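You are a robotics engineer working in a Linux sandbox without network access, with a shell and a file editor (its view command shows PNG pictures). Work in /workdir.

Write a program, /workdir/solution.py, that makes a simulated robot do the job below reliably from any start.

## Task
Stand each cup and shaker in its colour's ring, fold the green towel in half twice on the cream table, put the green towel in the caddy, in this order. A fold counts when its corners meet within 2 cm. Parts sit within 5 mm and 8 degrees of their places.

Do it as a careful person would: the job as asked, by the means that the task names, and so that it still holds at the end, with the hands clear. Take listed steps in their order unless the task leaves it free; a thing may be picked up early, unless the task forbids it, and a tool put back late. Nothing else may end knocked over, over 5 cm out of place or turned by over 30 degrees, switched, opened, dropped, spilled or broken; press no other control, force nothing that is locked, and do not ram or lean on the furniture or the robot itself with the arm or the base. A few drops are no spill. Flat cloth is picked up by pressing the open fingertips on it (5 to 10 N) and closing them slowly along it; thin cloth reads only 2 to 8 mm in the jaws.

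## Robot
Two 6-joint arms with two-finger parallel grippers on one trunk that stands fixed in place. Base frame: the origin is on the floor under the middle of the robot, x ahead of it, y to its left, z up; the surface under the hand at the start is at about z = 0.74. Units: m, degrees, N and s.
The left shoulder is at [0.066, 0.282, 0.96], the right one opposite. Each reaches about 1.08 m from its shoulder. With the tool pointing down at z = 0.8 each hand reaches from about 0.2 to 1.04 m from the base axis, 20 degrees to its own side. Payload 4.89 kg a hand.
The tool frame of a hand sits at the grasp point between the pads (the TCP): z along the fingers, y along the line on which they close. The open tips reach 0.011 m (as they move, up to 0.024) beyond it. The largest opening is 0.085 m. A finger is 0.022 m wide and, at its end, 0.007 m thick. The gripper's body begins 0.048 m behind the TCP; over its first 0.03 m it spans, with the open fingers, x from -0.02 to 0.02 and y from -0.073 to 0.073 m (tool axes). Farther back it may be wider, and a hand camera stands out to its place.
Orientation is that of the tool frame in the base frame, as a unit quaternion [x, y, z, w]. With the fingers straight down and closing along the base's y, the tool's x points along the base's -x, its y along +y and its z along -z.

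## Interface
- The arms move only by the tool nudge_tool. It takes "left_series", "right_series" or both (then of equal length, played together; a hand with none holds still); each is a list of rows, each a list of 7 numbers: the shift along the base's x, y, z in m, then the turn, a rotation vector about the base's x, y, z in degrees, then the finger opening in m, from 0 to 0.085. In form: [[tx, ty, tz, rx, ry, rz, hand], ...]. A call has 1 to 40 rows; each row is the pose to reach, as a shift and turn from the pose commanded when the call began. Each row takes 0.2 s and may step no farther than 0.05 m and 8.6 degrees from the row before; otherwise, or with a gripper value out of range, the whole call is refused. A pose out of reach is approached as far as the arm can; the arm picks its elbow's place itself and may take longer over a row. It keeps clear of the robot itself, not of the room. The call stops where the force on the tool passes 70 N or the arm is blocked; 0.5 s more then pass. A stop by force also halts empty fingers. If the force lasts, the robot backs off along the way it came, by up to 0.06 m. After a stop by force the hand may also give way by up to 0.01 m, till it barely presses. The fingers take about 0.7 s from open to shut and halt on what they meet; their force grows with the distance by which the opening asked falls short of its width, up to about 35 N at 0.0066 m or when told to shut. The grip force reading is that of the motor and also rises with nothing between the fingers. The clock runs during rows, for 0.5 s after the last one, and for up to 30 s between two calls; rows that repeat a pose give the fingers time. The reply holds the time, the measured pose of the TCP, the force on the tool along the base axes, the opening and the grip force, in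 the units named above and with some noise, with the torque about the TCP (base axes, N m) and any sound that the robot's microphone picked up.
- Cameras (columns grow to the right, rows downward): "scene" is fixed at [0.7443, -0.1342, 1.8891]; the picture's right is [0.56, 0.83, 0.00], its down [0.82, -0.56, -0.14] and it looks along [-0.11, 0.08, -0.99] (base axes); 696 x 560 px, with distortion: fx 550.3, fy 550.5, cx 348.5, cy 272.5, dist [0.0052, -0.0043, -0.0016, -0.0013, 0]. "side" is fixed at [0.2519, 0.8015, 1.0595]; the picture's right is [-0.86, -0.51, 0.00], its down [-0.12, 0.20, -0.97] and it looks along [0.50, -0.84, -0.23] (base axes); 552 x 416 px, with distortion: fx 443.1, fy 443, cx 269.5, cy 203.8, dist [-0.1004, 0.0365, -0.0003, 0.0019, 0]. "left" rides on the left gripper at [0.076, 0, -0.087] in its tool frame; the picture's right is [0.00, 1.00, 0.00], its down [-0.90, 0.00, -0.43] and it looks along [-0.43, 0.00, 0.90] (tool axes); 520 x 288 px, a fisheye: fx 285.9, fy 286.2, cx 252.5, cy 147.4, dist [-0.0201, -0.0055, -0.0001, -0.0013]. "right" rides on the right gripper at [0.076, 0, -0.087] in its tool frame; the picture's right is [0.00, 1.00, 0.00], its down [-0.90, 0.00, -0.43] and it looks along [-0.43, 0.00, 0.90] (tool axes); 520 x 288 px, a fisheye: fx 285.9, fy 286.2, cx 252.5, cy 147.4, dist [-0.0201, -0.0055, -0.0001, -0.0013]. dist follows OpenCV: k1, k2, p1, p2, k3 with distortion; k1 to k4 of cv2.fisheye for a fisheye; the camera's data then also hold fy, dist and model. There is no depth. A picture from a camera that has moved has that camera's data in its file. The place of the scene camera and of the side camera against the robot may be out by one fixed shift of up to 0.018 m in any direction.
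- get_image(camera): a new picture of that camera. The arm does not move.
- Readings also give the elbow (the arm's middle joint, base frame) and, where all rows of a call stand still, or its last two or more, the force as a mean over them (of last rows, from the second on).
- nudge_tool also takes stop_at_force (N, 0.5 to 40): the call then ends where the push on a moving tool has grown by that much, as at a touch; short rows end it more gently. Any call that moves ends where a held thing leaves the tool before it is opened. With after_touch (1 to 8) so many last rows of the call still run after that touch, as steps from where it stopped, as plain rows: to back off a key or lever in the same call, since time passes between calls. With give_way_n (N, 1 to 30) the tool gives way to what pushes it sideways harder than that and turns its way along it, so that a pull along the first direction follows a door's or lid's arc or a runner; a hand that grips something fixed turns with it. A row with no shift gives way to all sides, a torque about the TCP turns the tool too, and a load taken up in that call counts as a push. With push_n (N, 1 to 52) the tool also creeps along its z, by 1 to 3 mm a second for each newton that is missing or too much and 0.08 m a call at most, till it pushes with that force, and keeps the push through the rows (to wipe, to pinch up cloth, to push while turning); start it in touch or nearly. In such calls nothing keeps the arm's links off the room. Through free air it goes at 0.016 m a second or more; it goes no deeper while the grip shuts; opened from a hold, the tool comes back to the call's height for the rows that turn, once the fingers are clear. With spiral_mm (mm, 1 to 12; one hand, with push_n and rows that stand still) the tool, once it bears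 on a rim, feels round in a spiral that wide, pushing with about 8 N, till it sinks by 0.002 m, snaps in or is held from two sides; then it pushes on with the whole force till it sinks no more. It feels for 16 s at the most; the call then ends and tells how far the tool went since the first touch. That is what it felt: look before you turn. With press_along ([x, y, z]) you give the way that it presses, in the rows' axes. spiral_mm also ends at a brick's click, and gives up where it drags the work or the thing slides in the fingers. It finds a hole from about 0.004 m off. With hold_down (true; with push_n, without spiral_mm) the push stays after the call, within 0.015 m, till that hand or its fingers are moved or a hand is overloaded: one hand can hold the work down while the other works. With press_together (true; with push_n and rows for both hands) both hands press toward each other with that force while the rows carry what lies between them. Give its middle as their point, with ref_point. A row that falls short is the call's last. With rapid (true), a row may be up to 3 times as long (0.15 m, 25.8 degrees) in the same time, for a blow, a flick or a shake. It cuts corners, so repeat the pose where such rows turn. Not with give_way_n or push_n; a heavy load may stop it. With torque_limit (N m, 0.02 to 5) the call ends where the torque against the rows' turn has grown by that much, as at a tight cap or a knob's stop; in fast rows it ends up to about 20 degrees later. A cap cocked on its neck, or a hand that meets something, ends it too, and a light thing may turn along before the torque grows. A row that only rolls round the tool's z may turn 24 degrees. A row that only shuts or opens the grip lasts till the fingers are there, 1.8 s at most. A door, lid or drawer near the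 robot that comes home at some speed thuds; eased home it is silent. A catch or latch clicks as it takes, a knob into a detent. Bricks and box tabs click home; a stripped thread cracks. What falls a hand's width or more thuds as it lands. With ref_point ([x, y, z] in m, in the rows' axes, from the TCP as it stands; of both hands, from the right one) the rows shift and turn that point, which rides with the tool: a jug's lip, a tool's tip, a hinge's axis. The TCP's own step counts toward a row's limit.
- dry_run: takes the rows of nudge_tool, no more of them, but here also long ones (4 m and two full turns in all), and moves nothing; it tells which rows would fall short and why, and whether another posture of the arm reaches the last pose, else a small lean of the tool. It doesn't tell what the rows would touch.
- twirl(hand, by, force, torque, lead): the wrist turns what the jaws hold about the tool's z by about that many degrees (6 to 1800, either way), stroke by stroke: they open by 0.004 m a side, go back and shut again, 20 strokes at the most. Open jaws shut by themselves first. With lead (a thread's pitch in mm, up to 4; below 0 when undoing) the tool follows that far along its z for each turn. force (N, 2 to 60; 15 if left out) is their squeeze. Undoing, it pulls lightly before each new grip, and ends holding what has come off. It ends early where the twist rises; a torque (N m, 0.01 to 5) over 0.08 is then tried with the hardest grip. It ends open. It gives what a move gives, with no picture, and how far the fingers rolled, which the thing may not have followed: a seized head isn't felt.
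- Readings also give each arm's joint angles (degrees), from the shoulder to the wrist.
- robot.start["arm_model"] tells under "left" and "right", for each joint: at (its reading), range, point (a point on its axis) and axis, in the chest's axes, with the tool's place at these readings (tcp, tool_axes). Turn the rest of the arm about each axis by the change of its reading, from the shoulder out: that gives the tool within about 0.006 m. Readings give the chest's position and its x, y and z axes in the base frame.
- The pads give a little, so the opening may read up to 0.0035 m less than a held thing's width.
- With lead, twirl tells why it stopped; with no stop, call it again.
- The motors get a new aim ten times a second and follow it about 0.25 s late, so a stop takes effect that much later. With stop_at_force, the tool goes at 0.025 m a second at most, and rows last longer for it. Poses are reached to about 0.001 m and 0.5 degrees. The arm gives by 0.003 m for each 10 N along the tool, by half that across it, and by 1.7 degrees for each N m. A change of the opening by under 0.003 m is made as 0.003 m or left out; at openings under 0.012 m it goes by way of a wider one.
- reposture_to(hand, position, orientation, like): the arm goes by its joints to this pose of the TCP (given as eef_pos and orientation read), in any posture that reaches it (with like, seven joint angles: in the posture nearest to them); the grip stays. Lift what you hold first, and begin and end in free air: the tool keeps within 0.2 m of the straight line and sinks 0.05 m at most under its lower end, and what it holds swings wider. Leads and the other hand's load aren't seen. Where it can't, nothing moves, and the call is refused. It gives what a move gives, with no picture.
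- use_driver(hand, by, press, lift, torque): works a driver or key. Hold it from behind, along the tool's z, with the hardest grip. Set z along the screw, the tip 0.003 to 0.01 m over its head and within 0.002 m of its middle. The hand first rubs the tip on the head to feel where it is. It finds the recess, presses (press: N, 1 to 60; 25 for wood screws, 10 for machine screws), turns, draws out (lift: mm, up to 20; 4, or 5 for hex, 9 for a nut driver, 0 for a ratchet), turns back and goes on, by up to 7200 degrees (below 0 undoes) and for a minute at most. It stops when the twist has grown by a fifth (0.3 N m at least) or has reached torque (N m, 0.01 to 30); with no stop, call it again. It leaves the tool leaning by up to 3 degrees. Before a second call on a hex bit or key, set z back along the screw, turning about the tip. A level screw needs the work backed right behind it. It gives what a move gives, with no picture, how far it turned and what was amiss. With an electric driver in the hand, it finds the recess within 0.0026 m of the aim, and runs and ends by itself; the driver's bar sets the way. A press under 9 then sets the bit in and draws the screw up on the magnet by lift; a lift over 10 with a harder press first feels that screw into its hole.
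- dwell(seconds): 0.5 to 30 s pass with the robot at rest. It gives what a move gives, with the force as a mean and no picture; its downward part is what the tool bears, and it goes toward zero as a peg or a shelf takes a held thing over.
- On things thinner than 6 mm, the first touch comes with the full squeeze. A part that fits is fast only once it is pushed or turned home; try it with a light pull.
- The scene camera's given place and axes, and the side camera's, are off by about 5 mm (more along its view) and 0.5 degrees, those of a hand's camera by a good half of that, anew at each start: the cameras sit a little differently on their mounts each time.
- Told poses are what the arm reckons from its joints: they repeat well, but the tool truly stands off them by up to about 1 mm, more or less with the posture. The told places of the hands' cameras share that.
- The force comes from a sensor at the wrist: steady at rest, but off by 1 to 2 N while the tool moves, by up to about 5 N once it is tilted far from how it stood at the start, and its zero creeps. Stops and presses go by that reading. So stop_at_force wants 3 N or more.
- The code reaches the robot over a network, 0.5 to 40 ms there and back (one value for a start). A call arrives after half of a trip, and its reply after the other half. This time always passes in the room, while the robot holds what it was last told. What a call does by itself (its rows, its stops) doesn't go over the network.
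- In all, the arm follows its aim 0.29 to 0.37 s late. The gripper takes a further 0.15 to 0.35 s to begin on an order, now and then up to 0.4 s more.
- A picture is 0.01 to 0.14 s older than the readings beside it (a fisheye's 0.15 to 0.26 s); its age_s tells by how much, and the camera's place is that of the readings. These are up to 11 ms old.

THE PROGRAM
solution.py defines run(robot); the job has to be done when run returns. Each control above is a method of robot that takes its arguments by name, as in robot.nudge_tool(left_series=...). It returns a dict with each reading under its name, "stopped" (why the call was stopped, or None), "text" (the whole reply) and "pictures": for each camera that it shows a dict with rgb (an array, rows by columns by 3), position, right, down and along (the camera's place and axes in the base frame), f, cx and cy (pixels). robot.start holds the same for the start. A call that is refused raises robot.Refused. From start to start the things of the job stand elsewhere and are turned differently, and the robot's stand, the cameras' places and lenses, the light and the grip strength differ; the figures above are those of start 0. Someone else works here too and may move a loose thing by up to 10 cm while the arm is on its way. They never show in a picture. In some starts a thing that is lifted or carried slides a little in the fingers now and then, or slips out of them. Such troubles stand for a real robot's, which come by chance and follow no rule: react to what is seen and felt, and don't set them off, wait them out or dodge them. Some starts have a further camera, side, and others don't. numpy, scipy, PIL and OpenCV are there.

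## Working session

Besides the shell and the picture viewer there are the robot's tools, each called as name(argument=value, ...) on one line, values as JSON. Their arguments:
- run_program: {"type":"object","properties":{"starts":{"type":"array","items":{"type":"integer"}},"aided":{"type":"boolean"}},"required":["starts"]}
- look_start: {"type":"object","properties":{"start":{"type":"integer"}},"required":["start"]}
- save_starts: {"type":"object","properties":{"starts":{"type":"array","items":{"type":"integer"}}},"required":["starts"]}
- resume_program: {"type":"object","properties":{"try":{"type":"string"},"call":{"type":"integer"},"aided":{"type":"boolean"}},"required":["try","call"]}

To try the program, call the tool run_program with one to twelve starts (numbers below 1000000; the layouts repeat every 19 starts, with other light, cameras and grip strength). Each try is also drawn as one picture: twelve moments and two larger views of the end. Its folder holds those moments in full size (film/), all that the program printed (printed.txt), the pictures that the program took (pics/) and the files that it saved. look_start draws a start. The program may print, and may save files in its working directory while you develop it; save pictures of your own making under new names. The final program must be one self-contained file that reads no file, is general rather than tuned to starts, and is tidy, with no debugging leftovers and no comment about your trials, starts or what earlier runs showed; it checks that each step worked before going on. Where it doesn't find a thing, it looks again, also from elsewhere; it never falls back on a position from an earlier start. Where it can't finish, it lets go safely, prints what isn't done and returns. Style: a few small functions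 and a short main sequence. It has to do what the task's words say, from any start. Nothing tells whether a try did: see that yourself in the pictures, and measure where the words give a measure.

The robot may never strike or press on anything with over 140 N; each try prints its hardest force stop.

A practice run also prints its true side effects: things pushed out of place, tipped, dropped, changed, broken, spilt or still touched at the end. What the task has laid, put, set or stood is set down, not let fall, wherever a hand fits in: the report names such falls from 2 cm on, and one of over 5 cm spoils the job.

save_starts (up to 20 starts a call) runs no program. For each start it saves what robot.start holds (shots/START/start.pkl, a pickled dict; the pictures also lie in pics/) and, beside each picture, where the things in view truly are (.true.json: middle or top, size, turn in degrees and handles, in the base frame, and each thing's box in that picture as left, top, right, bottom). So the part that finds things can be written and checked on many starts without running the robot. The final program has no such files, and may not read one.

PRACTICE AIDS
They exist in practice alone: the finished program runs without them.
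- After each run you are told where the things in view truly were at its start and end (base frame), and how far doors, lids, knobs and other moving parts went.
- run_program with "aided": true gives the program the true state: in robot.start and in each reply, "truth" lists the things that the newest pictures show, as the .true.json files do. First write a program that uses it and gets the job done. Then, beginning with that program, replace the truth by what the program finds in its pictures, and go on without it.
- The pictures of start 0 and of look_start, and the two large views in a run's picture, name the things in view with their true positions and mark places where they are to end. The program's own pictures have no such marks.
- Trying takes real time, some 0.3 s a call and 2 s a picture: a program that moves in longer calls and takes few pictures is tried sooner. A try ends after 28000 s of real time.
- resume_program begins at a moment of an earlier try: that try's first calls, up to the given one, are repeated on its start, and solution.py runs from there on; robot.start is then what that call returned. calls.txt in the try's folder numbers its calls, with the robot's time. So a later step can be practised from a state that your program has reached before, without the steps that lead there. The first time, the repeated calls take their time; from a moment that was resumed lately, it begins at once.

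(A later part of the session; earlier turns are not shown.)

```bash
cd /workdir; cat src/towel.py
```

```text
# ---------------------------------------------------------------- holding the towel

PRESS = 7.0
TIP_INSET = 0.042
EDGE_INSET = 0.014
FLAP = 0.05
CLEAN_TIP = 0.6


@dataclass(frozen=True, eq=False)
class Pinch:
    """Where the fingers meet on the cloth, and the bearing from there into it, across which they close."""
    xy: np.ndarray
    inward: float
    opening: float = 0.052
    yaw: float = 0.0
    splay: float = 45.0

    def suited(self, hand, aim):
        """The pinch with the wrist set so that it has room to bring the cloth round to that bearing."""
        best = facing(hand, self.xy) - wrap(aim - self.inward) / 2
        return replace(self, yaw=self.inward + 180 * np.round((best - self.inward) / 180))

    def pose(self, height):
        return pose(self.xy, TABLE_Z + tip_reach(self.opening) + height, self.yaw, self.opening)

    def possible(self, room, hand):
        floor = 0.012 if room.in_caddy(self.xy) else 0.006
        return risk(hand, self.pose(floor)[None], room.table, room.clouds())[0] < 3


def corner_pinch(outline, tip):
    return Pinch(tip + TIP_INSET * outline.inward(tip), bearing(outline.inward(tip)))


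def edge_pinch(spot, inward, opening=0.048):
    """The pinch that raises a pleat square to the edge at that spot."""
    return Pinch(spot + EDGE_INSET * unit(inward), bearing(inward), opening, bearing(inward), 0.0)


def holding(room):
    return [h for h in HANDS if room.at[h][6] == 0 and room.width(h) > 0.0005]


def hover(room, pinches):
    if not all(p.possible(room, h) for h, p in pinches.items()):
        raise Mishap("the towel lies where it cannot be pinched")
    room.move({h: [opened(over(room.at[h]), p.opening), p.pose(0.14)] for h, p in pinches.items()})
    if any(norm(room.at[h][:3] - p.pose(0.14)[:3]) > 0.01 for h, p in pinches.items()):
        raise Mishap("the arms were stopped on their way")
    room.pinches.update(pinches)


def press(room, pinches, force=PRESS):
    """Lowers the open fingertips until each hand presses on the cloth with about that force."""
    room.move({h: [p.pose(0.025)] for h, p in pinches.items()}, hold=2)
    free = {h: room.force(h)[2] for h in pinches}
    room.move({h: [p.pose(0.0)] for h, p in pinches.items()}, step=0.005, stop_at_force=5)
    for _ in range(12):
        excess = {h: room.force(h)[2] - free[h] - force for h in pinches}
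        if max(map(abs, excess.values())) < 1.8:
            return
        room.move({h: [raised(room.at[h], 0.0004 * e)] for h, e in excess.items()})


def nip(room, pinches):
    """Presses the open fingertips on the towel, closes them slowly along it as their reach grows, and lifts a little."""
    press(room, pinches)
    ends = np.append(np.linspace(max(p.opening for p in pinches.values()), 0.013, 5)[1:], 0)
    widths = {h: np.append(p.opening, ends) for h, p in pinches.items()}
    rises = {h: tip_reach((w[1:] + w[:-1]) / 2) - tip_reach(w[0]) for h, w in widths.items()}
    room.move({h: [opened(raised(room.at[h], z), w) for z, w in zip(rises[h], ends)] for h in pinches})
    room.move({h: [raised(room.at[h], 0.015)] for h in pinches}, step=0.02)


def pinch(room, pinches):
    """Gets hold of the towel with each of {hand: Pinch}."""
    hover(room, pinches)
    for _ in range(3):
        nip(room, pinches)
        pinches = {h: replace(p, xy=p.xy + 0.006 * heading(p.inward), opening=min(p.opening + 0.01, FULL_OPEN))
                   for h, p in pinches.items() if h not in holding(room)}
        if not pinches:
            return
    raise Mishap("the towel was not caught")


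def hold_pose(room, hand, xy, z, inward, lean=(0.0, 0.0)):
    """The pose in which the cloth leaves that hand at the bearing inward."""
    middle, grip = facing(hand, xy), room.pinches[hand]
    return pose(xy, z, middle + np.clip(wrap(grip.yaw + inward - grip.inward - middle), -158, 158), 0, lean)


def abreast(way):
    """The bearing from the right hand to the left when they stand in a line across that way."""
    return (way + 90) % 180


def inward_of(hand, way, splay):
    """The bearing of the cloth from a hand of a pair that goes that way: toward the other hand, and back by splay."""
    to_other = abreast(way) + 180 * (hand == "left")
    return to_other + splay * np.sign(wrap(way + 180 - to_other))


def pair(room, centre, z, span, way, lean=0.0):
    """Both hands side by side about that centre, set to go that way and leaning into it."""
    return {h: hold_pose(room, h, centre + SIDE[h] * span / 2 * heading(abreast(way)), z,
                         inward_of(h, way, room.pinches[h].splay), lean * heading(way)) for h in HANDS}


def span_of(room):
    return norm(room.at["left"][:2] - room.at["right"][:2])


def carry(room, *stages, **options):
    """Moves through the stages, each {hand: pose}, and checks that the towel stays in the fingers."""
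    held = holding(room)
    paths = {h: [eased(h, stage[h], room.table) for stage in stages] for h in stages[0]}
    for _ in range(4):
        stop = room.move(paths, **options)
        if holding(room) != held:
            raise Mishap("the towel slipped")
        if "left the tool" not in (stop or ""):
            return stop
        left = min(sum(norm(q[:3] - path[-1][:3]) < norm(room.at[h][:3] - path[-1][:3]) for q in path) for h, path in paths.items())
        paths = {h: path[-max(left, 1):] for h, path in paths.items()}
    return stop


def lift(room, z):
    if any(room.at[h][2] < z - 0.01 for h in holding(room)):
        carry(room, {h: raised(room.at[h], max(z - room.at[h][2], 0)) for h in holding(room)})


def trailing(hang, height=0.011, run_up=0.1):
    """Points (how far back, z) that draw cloth which hangs that far over the table, without slack, till the fingertips are at that height."""
    down = np.linspace(0.0, hang - height, 8)
    down = np.append(-0.03, down) if run_up else down
    ahead = hang * (1 - np.minimum(1 - down / hang, 1) ** 1.7) + run_up * np.sqrt(ramp(down, -0.03, down[-1]))
    return list(zip(ahead[-1] - ahead, TABLE_Z + tip_reach(0) + hang - down))


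def release(room, hands, z=0.775, opening=0.02):
    """Sets down what these hands hold of the towel and draws them back along the fingers."""
    if any(room.at[h][2] > z + 0.003 for h in hands):
        room.move({h: [raised(room.at[h], min(z - room.at[h][2], 0))] for h in hands}, step=0.02, stop_at_force=8)
    room.grip(hands, opening)
    backs = {h: shifted(room.at[h], rotation(room.at[h]).apply([0, 0, -0.05])) for h in hands}
    room.move({h: [q, eased(h, pose(q, max(q[2], TRAVEL_Z), q[5], opening), room.table)] for h, q in backs.items()})


def lay(room, stages):
    """Hangs the towel between the hands at the first stage, lets it come to rest and draws it through the others."""
    lift(room, stages[0]["left"][2] - 0.12)
    turn_abreast(room, stages[0])
    room.robot.dwell(seconds=0.5)
    carry(room, *stages[1:], step=0.03)


def stretch(room, centre, z, span, way):
    """Lifts the towel between the hands and parts them till it is taut, by that span at most; returns how far."""
    lift(room, z - 0.12)
    turn_abreast(room, pair(room, centre, z, min(span_of(room), 0.8 * span), way))
    carry(room, pair(room, centre, z, span, way), step=0.003, stop_at_force=3)
    NOTE('span', span_of(room))
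    return span_of(room)


def turn_abreast(room, goal):
    """Brings both hands to their goals while their line turns and changes its length evenly."""
    ends = [np.array([poses["right"], poses["left"]]) for poses in (room.at, goal)]
    lines = [(bearing(q[1] - q[0]), norm(q[1, :2] - q[0, :2])) for q in ends]
    stages = []
    for t in (0.25, 0.5, 0.75, 1.0):
        q, (way, length) = ((1 - t) * np.array(a) + t * np.array(b) for a, b in (ends, lines))
        q[:, :2] = q[:, :2].mean(axis=0) + np.outer((-0.5, 0.5), length * heading(way))
        stages.append(dict(right=q[0], left=q[1]))
    carry(room, *stages)


# ---------------------------------------------------------------- spreading the towel

def lane(room):
    """The y of the middle of the free strip between the caddy and the board."""
    x, y = room.grid.xy[:, 0, 0], room.grid.xy[0, :, 1]
    free = room.clearance()[abs(x - room.table[0] - 0.065) < 0.12].min(axis=0)
    return y[np.argmax(np.minimum(free, 0.21) - 0.2 * abs(y - room.caddy.centre[1] - 0.42))]


def look_at_towel(room, xy, hands=HANDS):
    xy = np.clip(xy, (0.33, room.table[1] - 0.2), room.table + (0.2, 0.35))
    room.move({h: [over(room.at[h]), eased(h, pose(xy + (0, SIDE[h] * 0.17), 1.06, -90 * SIDE[h]), room.table)] for h in hands})
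    return outline_in(room, room.look(*hands))


def outline_in(room, views):
    room.note_flat_things(views)
    shakers = [piece.cloud() for piece in room.others() if piece.colour == "green"]
    return Outline([view.without(shakers) for view in views], room.table)


def find_towel(room):
    return look_at_towel(room, outline_in(room, room.overview()).centre)


def pinch_a_tip(room, outline):
    """Pinches the likeliest corner that a hand can get at, or else any part of the towel."""
    inner = outline.points[np.argsort(norm(outline.points - outline.centre))[::200]]
    for grip in [corner_pinch(outline, tip) for tip in outline.tips()] + [Pinch(xy, 0.0) for xy in inner]:
        for hand in sorted(HANDS, key=lambda h: norm(shoulder(h)[:2] - grip.xy)):
            grip = grip.suited(hand, grip.inward)
            if grip.possible(room, hand):
                room.park(OTHER[hand])
                return pinch(room, {hand: grip})
    raise Failed("the towel is out of reach")


def take_tail(room, hand):
    """Hangs the towel from this hand, trails it over the table and pinches its far tip with the other."""
    side, other = SIDE[hand], OTHER[hand]
    x, y = max(room.table[0] - 0.22, 0.42), np.clip(lane(room), -0.08, 0.0)
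    stages = [{hand: hold_pose(room, hand, (x, y + side * (0.42 - back)), z, -90 * side)} for back, z in trailing(DIAGONAL - TIP_INSET - 0.016, 0.2)]
    for attempt in range(3):
        room.go(other, over(room.at[other]), eased(other, pose((x, y - side * 0.45), 1.0, 90 * side), room.table))
        lift(room, 1.15)
        carry(room, {hand: hold_pose(room, hand, (x, y), 1.33, -90 * side)}, stages[0])
        carry(room, *stages[1:], step=0.035)
        outline = look_at_towel(room, (x, y - side * 0.03), [other])
        tip = outline.rim[np.argmax(norm(outline.rim - room.at[hand][:2]))]
        NOTE('tail', hand, outline.squareness(tip), norm(tip - room.at[hand][:2]), tip)
        if outline.squareness(tip) > CLEAN_TIP:
            break
    pinch(room, {other: corner_pinch(outline, tip).suited(other, 90 * side)})


def take_diagonal(room):
    """From one hand's hold on the towel, gets hold of two opposite corners."""
    hand, span = holding(room)[0], DIAGONAL - 2 * TIP_INSET - 0.02
    for _ in range(4):
        take_tail(room, hand)
        room.pinches = {h: replace(p, splay=0.0) for h, p in room.pinches.items()}
        centre = np.array([max(room.table[0] - 0.22, 0.45), lane(room)])
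        if stretch(room, centre, 0.97, span, 180) > span - 0.015:
            return
        carry(room, pair(room, centre, 0.85, span_of(room) - 0.03, 180))
        release(room, [hand], 0.85)
        hand = OTHER[hand]
    raise Mishap("the towel is tangled")


def ear_near(outline, spot):
    return max(outline.tips(), key=lambda tip: outline.squareness(tip) - 4 * norm(tip - spot))


def take_short_edge(room):
    """Lays the towel doubled along the held diagonal, and moves one hand to the corner that then lies on top."""
    end, span = np.array([max(room.table[0] - 0.28, 0.43), max(lane(room), -0.1)]), span_of(room)
    for attempt in range(3):
        lay(room, [pair(room, end + (back, 0), z, span, 180) for back, z in trailing(0.27, 0.035)])
        outline = outline_in(room, room.look("scene"))
        keeper = "left" if outline.stripe_bearing(end + (0.08, 0)) < 0 else "right"
        spot = end + (0.26, 0.1 * SIDE[keeper])
        ear = ear_near(outline, spot)
        NOTE('ear', keeper, outline.stripe_bearing(end + (0.08, 0)), outline.squareness(ear), ear - spot, ear)
        if outline.squareness(ear) - 4 * norm(ear - spot) > CLEAN_TIP - 0.25:
            break
    other = OTHER[keeper]
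    release(room, [other], 0.8)
    outline = look_at_towel(room, ear, [other])
    ear = ear_near(outline, ear)
    NOTE('ear2', outline.squareness(ear), norm(ear - room.at[keeper][:2]), ear)
    along = turned(outline.inward(ear), 45 * SIDE[other])
    room.pinches[keeper] = replace(room.pinches[keeper], splay=45.0)
    pinch(room, {other: edge_pinch(ear + FLAP * turned(along, -90 * SIDE[other]), along).suited(other, -90 * SIDE[other])})


def lay_flat(room, span):
    """Lays the towel out, away from the robot, from the held ends of a short edge; returns where its middle lies."""
    centre = np.array([max(room.table[0] - 0.115, 0.62), lane(room)])
    hang = LONG - FLAP - 0.015
    lay(room, [pair(room, centre + (hang - LONG / 2 - back, 0), z, span, 0) for back, z in trailing(hang)])
    release(room, HANDS)
    return centre


def spread(room):
    """Lays the towel out from any state, by way of a diagonal."""
    if not holding(room):
        pinch_a_tip(room, find_towel(room))
    take_diagonal(room)
    take_short_edge(room)
    return lay_flat(room, stretch(room, np.array([0.5, lane(room)]), 1.0, SHORT - 0.03, 0) - 0.012)


def turn_over(room, outline):
    """Lays the spread towel out again, from the end that faces the robot."""
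    tips = outline.near_corners()
    if norm(tips["left"] - tips["right"]) < 0.7 * SHORT:
        raise Mishap("the towel lies in a heap")
    along = unit(tips["left"] - tips["right"])
    pinch(room, {h: edge_pinch(tips[h] - FLAP * across(along), -SIDE[h] * along) for h in HANDS})
    return lay_flat(room, span_of(room))


# ---------------------------------------------------------------- folding the towel and putting it away

SIZES = ((LONG, SHORT), (SHORT, LONG / 2), (LONG / 2, SHORT / 2))
FOLD_WAYS = (315, 0)
FOLD_LEANS = [30, 50]
FOLD_OPENINGS = [0.048, 0.048]


def is_shaped(outline, folds, tolerance, flap=0.0):
    """Whether the outline is the rectangle that the towel makes when folded that often, but for a flap turned over at one end."""
    gaps, errors = outline.flaws(*SIZES[folds])
    return gaps.max() < tolerance and errors.max() < tolerance and (errors + (flap, 0, flap, 0)).min() > -tolerance


def checked(room, spot, folds):
    outline = look_at_towel(room, spot)
    if not is_shaped(outline, folds, 0.012):
        raise Mishap("the towel's corners do not meet")
    return outline


def lift_by_middle(room, outline, folds):
    """Pinches both ends of the halving line and lifts them a little; sets them down again unless both halves follow evenly."""
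    half, sides = SIZES[folds][0] / 2, outline.long_sides()
    spots = {h: (near + far) / 2 if folds else near + half * unit(far - near) for h, (near, far) in sides.items()}
    along = unit(spots["left"] - spots["right"])
    pinches = {h: edge_pinch(spots[h], -SIDE[h] * along, FOLD_OPENINGS[folds]) for h in HANDS}
    hover(room, pinches)
    nip(room, pinches)
    room.move({h: [raised(room.at[h], half / 3 - 0.015)] for h in HANDS}, step=0.02)
    drawn = np.array([norm(sides[h] - spots[h]) - reach_along_edge(view, spots[h], -SIDE[h] * along, -half * across(along))
                      for h, view in zip(HANDS, room.look(*HANDS))])
    if EVEN(room, folds, drawn, sides, spots, np.ptp(drawn, axis=1).max() < 0.011 and drawn.min() > 0.025
            and len(holding(room)) == 2 and max(map(room.width, HANDS)) < 0.008):
        return True
    release(room, HANDS)
    return False


def smooth(room, outline):
    """Presses a hand on each half of the doubled towel and draws them apart."""
    near, far = outline.long_sides()["right"]
    outward = {h: SIDE[h] * unit(far - near) for h in HANDS}
    spots = {h: edge_pinch(outline.centre + 0.1 * outward[h], -outward[h], FULL_OPEN) for h in HANDS}
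    hover(room, spots)
    press(room, spots, 4.0)
    room.move({h: [shifted(room.at[h], 0.06 * outward[h])] for h in HANDS}, step=0.005, push_n=4.0)
    room.at = {h: room.measured(h) for h in HANDS}


def lay_doubled(room, folds):
    """Lifts the towel by the held ends of its halving line, and trails both halves onto the table."""
    way, half, span = FOLD_WAYS[folds], SIZES[folds][0] / 2, span_of(room)
    centre = np.array([max(room.table[0] - 0.12, 0.56) - 0.08 * folds, lane(room)])
    hang = half - 0.015
    lay(room, [pair(room, centre + (hang - half / 2 - back) * heading(way), z, span, way, FOLD_LEANS[folds] * ramp(z, 0.88, 0.79))
               for back, z in trailing(hang)])
    BEFORE_RELEASE(room, way)
    release(room, HANDS)
    return checked(room, centre, folds + 1)


def fold_once(room):
    spot = turn_over(room, look_at_towel(room, spread(room)))
    for _ in range(6):
        outline = look_at_towel(room, spot)
        if not is_shaped(outline, 0, 0.014, 1.3 * FLAP):
            spot = turn_over(room, outline)
        elif lift_by_middle(room, outline, 0):
            return lay_doubled(room, 0)
    raise Mishap("the towel does not come to lie flat")


def fold_again(room, outline):
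    for _ in range(4):
        if lift_by_middle(room, outline, 1):
            return lay_doubled(room, 1)
        smooth(room, outline)
        outline = checked(room, outline.centre, 1)
    raise Mishap("the doubled towel was not caught in its middle")


def stow(room, outline):
    """Draws the folded towel by its closed corner over the caddy's wall into the compartment."""
    corners, half, inset = outline.corners(), np.array(SIZES[2][::-1]) * (0.5, -0.5), 0.02
    way = room.caddy.yaw + bearing(half)
    lead = np.argmax(corners @ heading(-45))
    inward = unit(unit(corners[(lead + 1) % 4] - corners[lead]) + unit(corners[lead - 1] - corners[lead]))
    aim = bearing(inward) + wrap(way - bearing(corners[lead] - corners[lead - 2]))
    room.park("left")
    pinch(room, {"right": Pinch(corners[lead] + inset * inward, bearing(inward), 0.06).suited("right", aim)})
    end = room.caddy.world(COMPARTMENT + half) + (0.006 - inset) * heading(way)
    carry(room, *({"right": hold_pose(room, "right", end - back * heading(way), z, aim)}
                  for back, z in ((0.37, 0.84), (0.12, 0.84), (0, 0.785))), step=0.02)
    release(room, ["right"], 0.785)


def let_go_of_towel(room):
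    """Sets down whatever the hands hold of the towel, in the middle of the table."""
    held = holding(room)
    if held:
        by = np.array([max(room.table[0] - 0.15, 0.5), lane(room)]) - np.mean([room.at[h][:2] for h in held], axis=0)
        room.move({h: [over(room.at[h]), shifted(over(room.at[h]), by)] for h in held})
        release(room, held, 0.8)
```

```bash
cd /workdir; cat src/dev.py src/res.py src/tr.py src/px.py src/exp13.py; cat hooks.py; cat t_hand.py t_hollow.py t_skew.py pc.py
```

```text
# ---- development only
import time, pickle, builtins
_LOG = open('log.txt', 'a')
_T0 = time.time()
def log(*a):
    _LOG.write(' '.join(str(np.round(x, 4).tolist()) if isinstance(x, (np.ndarray, float)) else str(x) for x in a) + '\n'); _LOG.flush()
class Spy:
    def __init__(s, robot):
        s.r = robot; s.start = robot.start; s.Refused = robot.Refused; s.n = 0; s.truth = {}; s.last = robot.start
        s.note(robot.start)
    def note(s, o):
        for x in o.get('truth', []) or []:
            s.truth[x['name'] + (' top' if 'top' in x and x['name'] == 'caddy' else '')] = x
    def __getattr__(s, name):
        f = getattr(s.r, name)
        def call(**kw):
            t = time.time(); s.n += 1
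            o = f(**kw); s.note(o)
            if name == 'get_image':
                p = dict(o['pictures'][kw['camera']]); p['rgb'] = cv2.imencode('.png', p['rgb'][:, :, ::-1])[1]
                with open('shots.pkl', 'ab') as fh:
                    pickle.dump(dict(n=s.n, cam=kw['camera'], pic=p, truth=o.get('truth'), read={k: v for k, v in s.last.items() if k not in ('pictures', 'text', 'truth')}, tag=TAG[0]), fh)
                tw = [x for x in o.get('truth') or [] if 'own_corners' in x]
                log('#%d' % s.n, 'pic', kw['camera'], TAG[0], *([tw[0]['own_corners'], tw[0]['lies_open']] if tw and ('towel' in TAG[0] or TAG[0].startswith('T')) else []))
            elif 't' in o:
                s.last = o
                hs = [h for h in HANDS if h + '_series' in kw] or HANDS
                log('#%d' % s.n, name[:5], 't=%.1f real=%.0f' % (o['t'], time.time() - _T0), {k: v for k, v in kw.items() if 'series' not in k} or '', (o['stopped'] or '')[:90],
                    *['| %s %s F%s w%.4f' % (h[0], o[h + '_eef_pos'], o[h + '_force'], o[h + '_width']) for h in hs], *[l for l in o['text'].split('\n') if 'sound' in l or 'heard' in l])
            return o
        return call
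TAG = ['']
def tag(t):
    TAG[0] = t; log('==', t)

import os, functools, traceback
START = int(os.getcwd().split('start')[-1].split('_')[0]) if 'start' in os.getcwd() else 0
def _short(x):
    if isinstance(x, (np.ndarray, float)): return str(np.round(x, 3).tolist())
    if isinstance(x, dict): return '{' + ', '.join(f'{k}: {_short(v)}' for k, v in x.items()) + '}'
    if isinstance(x, (list, tuple)): return '(' + ', '.join(map(_short, x)) + ')'
    if type(x).__name__ == 'Piece': return f'{x.name} {_short(x.centre)} {_short(x.axis)}'
    return str(x) if isinstance(x, (str, int, bool, type(None))) else ''
def trace(*names):
    for name in names:
        def wrap_(f, name=name):
            def g(*a, **k):
                old = TAG[0]; TAG[0] = old + '/' + name; log('==', TAG[0], *map(_short, a), _short(k) if k else '')
                try:
                    r = f(*a, **k)
                    if r is not None and _short(r): log('=>', name, _short(r))
                    return r
                except Exception as e:
                    log('!!', name, type(e).__name__, e); raise
                finally: TAG[0] = old
            return g
        globals()[name] = wrap_(globals()[name])
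def NOTE(*a): log('NOTE', *a)

# ---- resumed experiments
def tc3(room): return np.array(room.robot.truth['green towel']['own_corners'])
def tc(room): return tc3(room)[:, :2]
def errs(c): return np.round(1e3 * (norm(c - np.roll(c, -1, 0)) - (LONG, SHORT, LONG, SHORT))).tolist(), np.round(1e3 * (norm(c[:2] - c[2:]) - DIAGONAL)).tolist()
def resumed(robot, run):
    room = Room.__new__(Room); Rig.__init__(room, Spy(robot))
    room.table, room.white, room.mount = pickle.load(open(f'/workdir/runs/{run}/room.pkl', 'rb'))
    pickle.dump((room.table, room.white, room.mount), open('room.pkl', 'wb'))
    room.grid = Grid(room.table, TABLE_HALF + 0.02, 0.005); room.board = room.towel = np.zeros(room.grid.xy.shape[:2], bool)
    room.pinches, room.loose, room.placed, room.caddy = {}, {}, set(), Caddy(room.table + (0.065, -0.39), 0.0)
    return room
def peek(room, t, *cams):
    tag('T ' + t); room.pictures(*(cams or ('scene',))); c = tc3(room); log('PEEK', t, *errs(c[:, :2])); return c[:, :2]
def touch(room, spots, n=4.0, floor=0.002):
    room.move({h: [opened(over(room.at[h]), p.opening), p.pose(0.03)] for h, p in spots.items()})
    room.move({h: [p.pose(floor)] for h, p in spots.items()}, step=0.012)
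    slide(room, {h: np.zeros(2) for h in spots}, n, 3)
def slide(room, by, n=4.0, hold=0):
    room.move({h: [shifted(room.at[h], d)] for h, d in by.items()}, step=0.005, push_n=n, hold=hold)
    for h in by: room.at[h] = room.measured(h)
def up(room, hands=HANDS, by=0.08): room.move({h: [raised(room.at[h], by)] for h in hands})
def pairs(c): return np.round(1e3 * np.array([c[0] - c[1], c[3] - c[2]]).ravel())
trace('pinch', 'find_towel', 'pinch_a_tip', 'take_tail', 'take_diagonal', 'take_short_edge', 'lay_flat', 'turn_over', 'lay_doubled', 'stow')
_outline_in = outline_in
def outline_in(room, views):
    t = room.robot.truth.get('herb shaker')
    if t and not room.placed:
        c = np.array(t['centre']); P = [Piece('green', 'cup', c + d, UP) for d in (0.004 * UP, -0.004 * UP)] if c[2] > 0.775 else [Piece('green', 'cup', c, a) for a in np.eye(3)[:2]]
        views = [v.without([p.cloud() * (1, 1, 1) for p in P]) for v in views]
    return _outline_in(room, views)
def mm(x): return np.round(1e3 * np.asarray(x)).astype(int).tolist()
def variant():
    for k in range(1000):
        try: os.close(os.open(f'/workdir/claim/{k}', os.O_CREAT | os.O_EXCL)); return k
        except FileExistsError: pass
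LAST = {}
def BEFORE_RELEASE(room, way):
    t = TAG[0]; tag('T held'); room.pictures(*HANDS); TAG[0] = t; LAST.update(tcp={h: room.at[h].copy() for h in HANDS}, held=tc3(room), way=way)
def report(room):
    c = tc3(room); out = []
    for h in HANDS:
        q = LAST['tcp'][h]; f = lambda p: mm(np.append(turned(p[:2] - q[:2], -LAST['way']) * (1, -SIDE[h]), p[2] - 0.741))
        out += [h] + [(int(k), f(LAST['held'][k]), f(c[k])) for k in range(4) if norm(LAST['held'][k, :2] - q[:2]) < 0.09]
    log('LANDED', *out)
def apart(c): return mm([norm(c[i] - c[j]) for i, j in ((0, 1), (2, 3), (0, 3), (1, 2), (0, 2), (1, 3))])
def state(room, spot, folds):
    tag('T look'); o = look_at_towel(room, spot); c = tc3(room)
    log('STATE', folds, 'area %.2f' % (o.area / np.prod(SIZES[folds])), *map(mm, o.flaws(*SIZES[folds])), 'true', apart(c) if folds else errs(c[:, :2])[0], 'z', mm(c[:, 2] - 0.741)); TAG[0] = 'T'
    return o
IDX = {s: i for i, s in enumerate([0, 1, 3, 4, 5, 6, 9, 11, 13, 15, 17, 18])}.get(START, 0)
FOLD_LEANS[1] = (30, 52)[IDX % 2]
FOLD_OPENINGS[1] = (0.046, 0.051)[IDX // 2 % 2]
FORCE = {0: IDX in (4,), 1: IDX in (1, 6, 11)}
class Enough(Exception): pass
def EVEN(room, folds, drawn, sides, spots, verdict):
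    u = -across(unit(spots['left'] - spots['right'])); c = tc(room); v = across(u)
    if folds == 0: true = [np.sort((c[np.argsort(-SIDE[h] * c @ v)[:2]] - spots[h]) @ u) for h in HANDS]; was = [np.sort((LAST['c'][np.argsort(-SIDE[h] * LAST['c'] @ v)[:2]] - spots[h]) @ u) for h in HANDS]
    else: true, was = [(c - spots['left']) @ u], [(LAST['c'] - spots['left']) @ u]
    log('RES tent', folds, verdict, 'w', mm([room.width(h) for h in HANDS]), 'drawn', mm(drawn), 'true was', mm(was), 'now', mm(true), 'drawn', mm(abs(np.array(was)) - abs(np.array(true))))
    if FORCE[folds]: FORCE[folds] = False; return False
    return verdict
_look = look_at_towel
def look_at_towel(room, xy, hands=HANDS):
    if room.reply['t'] > 420: raise Enough()
    o = _look(room, xy, hands); LAST['c'] = tc(room); return o
_shaped = is_shaped
def is_shaped(outline, folds, tolerance, flap=0.0):
    r = _shaped(outline, folds, tolerance, flap); c = tc3(ROOM[0])
    log('STATE', folds, r, 'area %.2f' % (outline.area / np.prod(SIZES[folds])), *map(mm, outline.flaws(*SIZES[folds])), 'true', apart(c) if folds else errs(c[:, :2])[0], 'z', mm(c[:, 2] - 0.741))
    return r or (folds > 0 and max(apart(c)[:2]) < 45)
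_turn = turn_abreast
def turn_abreast(room, goal):
    _turn(room, goal)
    if 'doubled' in TAG[0]:
        room.pictures('scene', *HANDS); c = tc3(room); m = (room.at['left'][:3] + room.at['right'][:3]) / 2
        way = bearing(room.at['left'] - room.at['right']) - 90
        log('NOTE hang', [mm(np.append(turned(p[:2] - m[:2], -way), p[2] - m[2])) for p in c])
def BEFORE_RELEASE(room, way):
    room.pictures('scene', *HANDS); c = tc(room); m = (room.at['left'][:2] + room.at['right'][:2]) / 2
    log('NOTE laid', [mm(turned(p - m, -way)) for p in c], np.round(room.at['left'][3:5]), np.round(room.at['right'][3:5]))
trace('lift_by_middle', 'smooth', 'checked', 'let_go_of_towel')
ROOM = []
def run(robot):
    room = Room(Spy(robot)); ROOM.append(room); room.overview(); pickle.dump((room.table, room.white, room.mount), open('room.pkl', 'wb')); locate_caddy(room)
    log('VAR', FOLD_LEANS, FOLD_OPENINGS, FORCE)
    while room.reply['t'] < 230:
        try:
            TAG[0] = 'T'
            stow(room, fold_again(room, fold_once(room)))
            TAG[0] = 'T end'; look_around(room, room.caddy.world(COMPARTMENT), 0.28, [0, 90]); c = tc3(room); log('STOW', apart(c), mm(c - c.mean(0)))
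            return
        except Mishap as e:
            log('MISHAP', e); let_go_of_towel(room)
        except Enough: return
exec(open('/workdir/hook0.py').read())
def run(robot):
    global look_at_towel, EVEN
    room=Room(Spy(robot)); ROOM.append(room); locate_caddy(room); room.placed={p.name for p in PIECES}; TAG[0]='T'; board=room.board.copy(); y=lane(room)
    SH=[SIZES[0],0]; FOLD_LEANS[1]=52
    _lat=look_at_towel
    def look_at_towel(room,xy,hands=HANDS):
        try: _lat(room,xy,hands)
        except Mishap: pass
        room.board=board
        o=O(np.array(xy),SH[0],SH[1],room.table); c=np.array(xy)+np.array([turned(np.array(SH[0])*k/2,SH[1]) for k in ((1,1),(-1,1),(-1,-1),(1,-1))])
        own=c if SH[0]==SIZES[0] else c[[0,0,1,1]]
        room.robot.note=lambda o:None
        room.robot.truth['green towel']=dict(own_corners=at_height(own,0.741).tolist(),corners=at_height(c,0.741).tolist()); LAST['c']=own; return o
    _l=Room.look; Room.look=lambda s,*c:_l(s)*len(c)
    _ld=lay_doubled; _e=EVEN; seq=[False,True,False,True]
    def EVEN(*a): _e(*a); return seq.pop(0)
    def ld(room,folds):
        SH[:]=[SIZES[folds+1],(45,90)[folds]]; return _ld(room,folds)
    globals()['lay_doubled']=ld; globals()['spread']=lambda room:np.array([0.62,y])
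    stow(room,fold_again(room,fold_once(room)))
    print(room.reply['t']); [print('   ',b) for b in BAD[:8]]; os.system("grep -E 'laid|STATE' log.txt")
from pc import *
def lih(view,q,load,PEN=0.7,N=3):
    piece, (x, y, z) = riding(load, ORIGIN, q), rotation(q).as_matrix().T
    slides = Grid((0, 0), 0.012, 0.002).xy.reshape(-1, 2) @ (x, z)
    found = []
    for turn in (0, -0.1, 0.1, -0.25, 0.25, -0.5, 0.5, -0.9, 0.9):
        turn_=Rot.from_rotvec(turn * y)
        base = replace(piece, centre=q[:3] + turn_.apply(piece.centre - q[:3]), axis=turn_.apply(piece.axis))
        guesses = replace(base, centre=base.centre + slides, axis=np.tile(base.axis, (len(slides), 1)))
        s = guesses.match([view], soft=True) * (1 - 0.3 * (norm(slides) / 0.012) ** 2)
        for i in np.argsort(-s)[:N if turn==0 else 1]:
            fit = base.moved(slides[i]).fitted([view], 0.002 * np.array([x, z]), np.array([(0.04 if turn else 0.006) * y]), (4,3,2,2))
            found.append((fit.match([view]), turn, fit))
    return found
out=[]
for run in sorted(glob.glob('runs/014_start*')):
    C=calib(run); D={d['n']:d for d in load(run)}
    for n,p,tag,res in calls(run,'look_in_hand'):
        d=D[n]; t=truth([d]).get(NAMES[p.name]); q=q_of(d,d['cam'])
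        v=view_of(d,C); F=lih(v,q,p); a=riding(p,ORIGIN,q); c=np.array(t['centre'])
        s0,_,b=max([f for f in F if f[1]==0],key=lambda f:f[0]); s1,tt,e=max([f for f in F if f[1]!=0],key=lambda f:f[0])
        out.append((p.kind,norm((a.centre-c)[:2]),norm((b.centre-c)[:2]),a.centre[2]-c[2],b.centre[2]-c[2],abs(a.tilt-t['tilt']),abs(b.tilt-t['tilt'])))
        if out[-1][2]>0.0025 or abs(out[-1][4])>0.004 or s1>1.2*s0 or s0<0.15:
            print(run[9:],n,p.name,'true tilt',t['tilt'],'prior',mm(a.centre-c),'%.1f'%a.tilt,'| s0 %.2f'%s0,mm(b.centre-c),'%.1f'%b.tilt,'| s1 %.2f'%s1,mm(e.centre-c),'%.1f'%e.tilt)
for k in('cup','shaker'):
    A=np.array([r[1:] for r in out if r[0]==k])*(1e3,1e3,1e3,1e3,1,1); print(k,len(A),'median',np.median(A,0),'p90',np.quantile(abs(A),.9,axis=0),'max',abs(A).max(0))
from pc import *
from collections import defaultdict
def shade(p,v):
    height,distance=p.seen_from(v)[:2]
    rings=p.pixels(v,at_height(np.array([0.01,0.017,0.023,0.0268])[:,None,None]*heading(np.arange(0,360,15)),np.sign(height[0])*0.035))
    L=sample(v.colour,rings)[...,2]
    return np.degrees(np.arctan2(abs(height[0])-0.035,distance[0])),np.quantile(L[:3],0.2)-np.quantile(L[3],0.3),np.quantile(L[:3],0.2)-np.median(L[3]), np.ptp(np.quantile(L[:3],[.1,.9]))
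R=defaultdict(list)
np.set_printoptions(precision=2)
for run in sorted(glob.glob('runs/014_start*')):
    C=calib(run); DD=load(run); D={d['n']:d for d in DD}
    for n,p,tag,res in calls(run,'look_closely'):
        if p.kind=='cup' and res is not None and res.tilt<20:
            v=view_of(D[n],C); R[p.colour].append(shade(res,v))
    if run.endswith('t10'):
        for n,dr in ((366,180),(379,180),(373,180)):
            v=view_of(D[n],C); t=truth([D[n]])['blue picnic cup']; p=PIECES[2]
            s,f=max((refitted(p.resting(np.array(t['centre']),p.lying(a)),[v]) for a in range(0,360,15)),key=lambda x:x[0]); print(n,s,f.axis,np.array(shade(f,v)))
for k,v in R.items(): v=np.array(v); print(k,len(v),np.nanquantile(v,[0,.1,.5,.9,1],axis=0).T)
from tw import *
def mm(x): return np.round(1e3*np.asarray(x)).astype(int).tolist()
R=[]
for run in sorted(glob.glob('runs/027_start*')+glob.glob('runs/026_start*')):
    for n,tag,cams,views,tr,T in looks(run):
        t=tr.get('green towel')
        if cams!=['left','right'] or not t or t['lies_open']<0.8 or 'lift_by' in tag or 'doubled' in tag or 'held' in tag: continue
        c=np.array(t['own_corners'])[:,:2]; near,far=[x[np.argsort(-x[:,1])] for x in (c[np.argsort(c[:,0])[:2]],c[np.argsort(c[:,0])[2:]])]
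        if abs(norm(near[0]-near[1])-SHORT)>0.012 or abs(norm(far[0]-far[1])-SHORT)>0.012 or np.ptp(norm(far-near))>0.012 or norm(far-near).min()<0.36: continue
        true=bearing(near[0]-near[1]+far[0]-far[1]); V=views(); o=Outline(V,T); s=o.long_sides()
        sp={h:a+0.236*unit(b-a) for h,(a,b) in s.items()}; mid=(sp['left']+sp['right'])/2; al=unit(sp['left']-sp['right'])
        e=[bearing(al), bearing(s['left'][1]+s['right'][1]-s['left'][0]-s['right'][0])+90, bearing(s['left'][1]-s['right'][1]+s['left'][0]-s['right'][0]),
           np.mean([o.stripe_bearing(mid+k*al)%180 for k in(-0.09,0.09)]), np.mean([o.stripe_bearing(mid+k*al+j*across(al))%180 for k in(-0.085,0.085) for j in (0,0.1)]), bearing(near[0]-near[1]), bearing(far[0]-far[1])]
        u=-across(heading(true)); R.append(np.append(np.radians(np.array(e)-true)*306,[1e3*((mid-near.mean(0))@u-0.236),1e3*((mid-(near.mean(0)+far.mean(0))/2)@u-0.05)]))
        print(run[5:],n,np.round(R[-1]))
print(np.std(R,0),np.mean(R,0))
import os; os.environ.setdefault('SRC','core vision pieces caddy move plan room handle')
from tu import *
from starts import start
import re,ast
def calib(run):
    f=run+'/room.pkl'
    if not os.path.exists(f):
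        s,t=start(int(run.split('start')[1])); P=s['pictures']; T=find_table(P['scene']); W=table_colours(P,T)
        M={h:find_mount([P[h]],[pose_of(np.array(s[h+'_eef_pos']),Rot.from_quat(s[h+'_orientation']),0.085)]) for h in HANDS}
        pickle.dump((T,W,M),open(f,'wb'))
    return pickle.load(open(f,'rb'))
def view_of(d,C):
    T,W,M=C; return View(mounted(d['pic'],q_of(d,d['cam']),M[d['cam']]) if d['cam'] in HANDS else d['pic'],W[d['cam']],[q_of(d,h) for h in HANDS])
PAT=re.compile(r'(\w+) (cup|shaker) (\[.*?\]) (\[.*?\])')
def calls(run,name):
    """(picture number, piece given, tag, piece returned) for each traced call"""
    L=open(run+'/log.txt').read().split('\n'); out=[]
    for i,l in enumerate(L):
        if l.startswith('==') and l.split()[1].endswith('/'+name):
            m=PAT.search(l); p=Piece(m[1],m[2],np.array(eval(m[3])),unit(eval(m[4])))
            n=next(int(x.split()[0][1:]) for x in L[i:] if ' pic ' in x)
            r=next(x for x in L[i:] if x.startswith(('=> '+name,'!! '+name))); m=PAT.search(r) if r[0]=='=' else None
            out.append((n,p,l.split()[1],m and Piece(m[1],m[2],np.array(eval(m[3])),unit(eval(m[4])))))
    return out
def mm(x): return np.round(1e3*np.asarray(x),1).tolist()
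```

```bash
cd /workdir; for r in runs/027_start*; do echo "== $r"; grep -E '^(VAR|STATE [12]|NOTE (hang|laid)|STOW|MISHAP)' $r/log.txt | cut -c1-170; done; nproc
```

```text
== runs/027_start0
VAR [30, 30] [0.048, 0.046] {0: False, 1: False}
NOTE hang [[-14, -165, -243], [9, -169, -247], [3, 167, -247], [-6, 168, -244]]
NOTE laid [[-232, -165], [-230, -168], [-227, 168], [-230, 170]] [17.0, -19.0] [21.0, -21.0]
STATE 1 False area 1.03 [3, 13, 3, 5] [6, 8, 6, 2] true [3, 4, 336, 337, 334, 339] z [1, 0, 0, 2]
NOTE hang [[-32, 113, -170], [-8, 115, -177], [3, 115, -177], [10, 117, -172]]
NOTE laid [[-163, 115], [-165, 116], [-160, 115], [-145, 119]] [30.0, 0.0] [30.0, 0.0]
STATE 2 True area 1.03 [8, 2, 2, 3] [2, 3, 2, 4] true [3, 16, 19, 5, 5, 20] z [4, 2, 0, 0]
STOW [5, 17, 20, 4, 7, 21] [[-1, -6, 3], [-5, -4, 0], [-3, -1, -2], [10, 9, -2]]
== runs/027_start1
VAR [30, 52] [0.048, 0.046] {0: False, 1: True}
NOTE hang [[-24, -164, -241], [21, -165, -245], [6, 168, -242], [-10, 168, -246]]
NOTE laid [[-230, -164], [-227, -169], [-227, 167], [-232, 170]] [17.0, -19.0] [21.0, -21.0]
STATE 1 True area 1.02 [3, 7, 3, 4] [4, 0, 4, 6] true [8, 5, 334, 337, 331, 339] z [5, 0, 0, 1]
STATE 1 False area 0.79 [5, 5, 6, 4] [-3, -50, 5, -49] true [118, 122, 333, 335, 356, 353] z [2, 0, 0, 2]
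MISHAP the towel's corners do not meet
== runs/027_start11
VAR [30, 52] [0.048, 0.051] {0: False, 1: False}
NOTE hang [[17, -172, -239], [-11, -167, -245], [-6, 170, -244], [14, 161, -245]]
NOTE laid [[-219, -174], [-228, -170], [-233, 168], [-228, 162]] [21.0, -21.0] [21.0, -21.0]
STATE 1 False area 0.98 [8, 10, 0, 1] [13, -11, 6, -8] true [11, 8, 337, 338, 343, 332] z [0, 6, 1, 0]
STATE 1 False area 0.21 [16, 0, 19, 4] [-148, -165, -145, -123] true [12, 10, 332, 330, 333, 330] z [0, 5, 1, 0]
MISHAP the arms were stopped on their way
== runs/027_start13
VAR [30, 30] [0.048, 0.046] {0: False, 1: False}
MISHAP the towel lies in a heap
== runs/027_start15
VAR [30, 52] [0.048, 0.046] {0: False, 1: False}
NOTE hang [[17, 166, -246], [-15, 163, -241], [-12, -167, -241], [16, -167, -246]]
NOTE laid [[-215, 173], [-215, 166], [-229, -160], [-227, -163]] [4.0, -4.0] [21.0, -21.0]
STATE 1 True area 0.98 [11, 8, 0, 1] [8, -10, 4, -8] true [20, 11, 337, 327, 333, 331] z [0, 19, 10, 0]
NOTE hang [[-6, 100, -178], [18, 101, -168], [-23, 100, -170], [-8, 100, -178]]
NOTE laid [[-170, 102], [-151, 110], [-165, 107], [-171, 103]] [52.0, 0.0] [52.0, -0.0]
STATE 2 False area 1.04 [8, 12, 10, 6] [5, 7, 6, 4] true [21, 11, 3, 17, 11, 22] z [0, 0, 9, 2]
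STOW [24, 13, 3, 21, 14, 25] [[-7, -3, -3], [13, 10, -4], [2, -3, 8], [-7, -5, -1]]
== runs/027_start17
VAR [30, 30] [0.048, 0.051] {0: False, 1: False}
NOTE hang [[-15, -166, -244], [19, -167, -245], [12, 166, -245], [-7, 166, -245]]
NOTE laid [[-232, -163], [-228, -167], [-224, 170], [-227, 171]] [14.0, -8.0] [21.0, -21.0]
STATE 1 True area 1.02 [3, 6, 3, 1] [6, -1, 6, 2] true [6, 3, 335, 337, 333, 338] z [3, 0, 0, 1]
NOTE hang [[-21, 114, -173], [-9, 115, -182], [-8, 114, -183], [9, 115, -177]]
NOTE laid [[-160, 118], [-166, 119], [-165, 116], [-148, 119]] [30.0, 0.0] [30.0, -0.0]
STATE 2 True area 1.04 [2, 7, 6, 6] [-1, 8, 3, 5] true [7, 18, 13, 4, 9, 18] z [6, 2, 0, 0]
STOW [10, 18, 12, 2, 12, 16] [[3, -2, 4], [-6, -2, 0], [-7, -3, -2], [8, 6, -3]]
== runs/027_start18
VAR [30, 52] [0.048, 0.051] {0: False, 1: True}
NOTE hang [[14, 171, -245], [-3, 159, -244], [-12, -170, -245], [24, -161, -242]]
NOTE laid [[-220, 176], [-226, 164], [-231, -163], [-212, -146]] [13.0, -8.0] [21.0, -21.0]
STATE 1 False area 0.97 [7, 5, 1, 1] [11, -12, 2, -12] true [14, 31, 322, 328, 340, 310] z [0, 3, 16, 0]
STATE 1 False area 0.91 [13, 13, 3, 0] [10, -23, 2, -23] true [15, 27, 316, 297, 311, 303] z [0, 2, 1, 0]
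NOTE hang [[9, 109, -175], [14, 87, -164], [-34, 66, -162], [4, 92, -168]]
NOTE laid [[-161, 111], [-128, 93], [-163, 57], [-167, 107]] [52.0, 0.0] [52.0, 0.0]
STATE 2 False area 0.93 [7, 15, 10, 7] [-12, 9, -30, 5] true [38, 50, 7, 51, 54, 41] z [2, 0, 5, 0]
MISHAP the towel's corners do not meet
== runs/027_start3
VAR [30, 30] [0.048, 0.051] {0: False, 1: False}
NOTE hang [[9, 165, -248], [-13, 166, -245], [-15, -167, -242], [17, -168, -246]]
NOTE laid [[-223, 167], [-221, 165], [-232, -164], [-227, -167]] [7.0, -7.0] [21.0, -21.0]
STATE 1 False area 0.97 [16, 7, 1, 1] [3, -9, 5, -7] true [24, 7, 334, 330, 331, 333] z [0, 24, 5, 1]
NOTE hang [[1, 109, -182], [7, 111, -175], [-28, 111, -171], [-8, 110, -182]]
NOTE laid [[-166, 109], [-147, 113], [-159, 115], [-168, 112]] [30.0, 0.0] [30.0, -0.0]
STATE 2 False area 1.02 [7, 16, 1, 4] [9, 6, -13, 11] true [19, 11, 4, 15, 12, 21] z [0, 0, 8, 3]
STOW [20, 18, 3, 10, 17, 22] [[-8, -3, -1], [9, 7, -3], [7, 1, 5], [-9, -5, 1]]
== runs/027_start4
VAR [30, 52] [0.048, 0.051] {0: False, 1: False}
NOTE hang [[89, 129, -221], [84, 131, -221], [-16, -162, -237], [17, -165, -245]]
NOTE laid [[-220, 176], [-223, 174], [-229, -157], [-229, -161]] [7.0, -7.0] [21.0, -21.0]
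STATE 1 True area 0.99 [4, 6, 1, 3] [3, -8, 9, -2] true [8, 13, 337, 330, 333, 335] z [0, 6, 12, 0]
NOTE hang [[4, 102, -182], [7, 109, -173], [-36, 101, -169], [-10, 105, -182]]
NOTE laid [[-174, 105], [-155, 112], [-166, 110], [-175, 106]] [52.0, 0.0] [52.0, 0.0]
STATE 2 False area 1.04 [9, 11, 13, 6] [3, 5, 7, 9] true [20, 15, 3, 18, 17, 21] z [0, 0, 14, 2]
STOW [24, 21, 2, 18, 22, 25] [[-9, -5, -4], [10, 11, -4], [7, -1, 10], [-9, -6, -2]]
== runs/027_start5
VAR [30, 30] [0.048, 0.046] {0: True, 1: False}
NOTE hang [[-6, -168, -243], [15, -168, -245], [13, 167, -245], [-4, 162, -245]]
NOTE laid [[-232, -166], [-230, -166], [-227, 169], [-230, 164]] [12.0, -18.0] [21.0, -21.0]
STATE 1 True area 1.03 [4, 8, 3, 4] [2, 5, 6, 6] true [5, 5, 330, 336, 335, 331] z [5, 0, 0, 1]
NOTE hang [[-25, 114, -173], [-15, 116, -176], [-14, 115, -178], [-7, 112, -170]]
NOTE laid [[-164, 116], [-164, 118], [-163, 117], [-143, 121]] [30.0, -0.0] [30.0, 0.0]
STATE 2 True area 1.03 [7, 2, 6, 5] [3, 3, 1, 6] true [5, 21, 22, 2, 7, 21] z [9, 4, 2, 3]
STOW [9, 22, 17, 1, 10, 22] [[0, -4, 4], [-7, -3, -2], [-7, -2, -3], [13, 8, 0]]
== runs/027_start6
VAR [30, 52] [0.048, 0.046] {0: False, 1: False}
NOTE hang [[-16, -168, -243], [11, -168, -247], [15, 167, -244], [2, 163, -247]]
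NOTE laid [[-231, -162], [-223, -163], [-207, 176], [-220, 172]] [6.0, 5.0] [21.0, -21.0]
STATE 1 True area 1.01 [4, 8, 1, 1] [8, 0, 3, -4] true [8, 13, 334, 338, 338, 334] z [2, 0, 0, 0]
NOTE hang [[-15, 111, -172], [-38, -23, -204], [11, 65, -205], [-1, 108, -172]]
NOTE laid [[-166, 111], [-234, 0], [-203, 42], [-154, 115]] [52.0, 0.0] [52.0, 0.0]
STATE 2 False area 1.13 [57, 9, 5, 5] [13, 5, -6, 53] true [131, 88, 13, 52, 79, 140] z [3, 1, 0, 0]
MISHAP the towel's corners do not meet
== runs/027_start9
VAR [30, 30] [0.048, 0.051] {0: False, 1: True}
NOTE hang [[-14, -161, -243], [14, -170, -245], [8, 165, -245], [-9, 168, -247]]
NOTE laid [[-232, -162], [-229, -169], [-231, 166], [-233, 169]] [21.0, -21.0] [21.0, -21.0]
STATE 1 True area 1.02 [2, 5, 3, 1] [6, -2, 6, 4] true [9, 5, 331, 335, 327, 339] z [3, 0, 0, 2]
STATE 1 False area 0.38 [38, 4, 19, 1] [5, -80, -79, -90] true [283, 250, 315, 334, 437, 351] z [247, 0, 0, 234]
MISHAP the towel's corners do not meet
2
```

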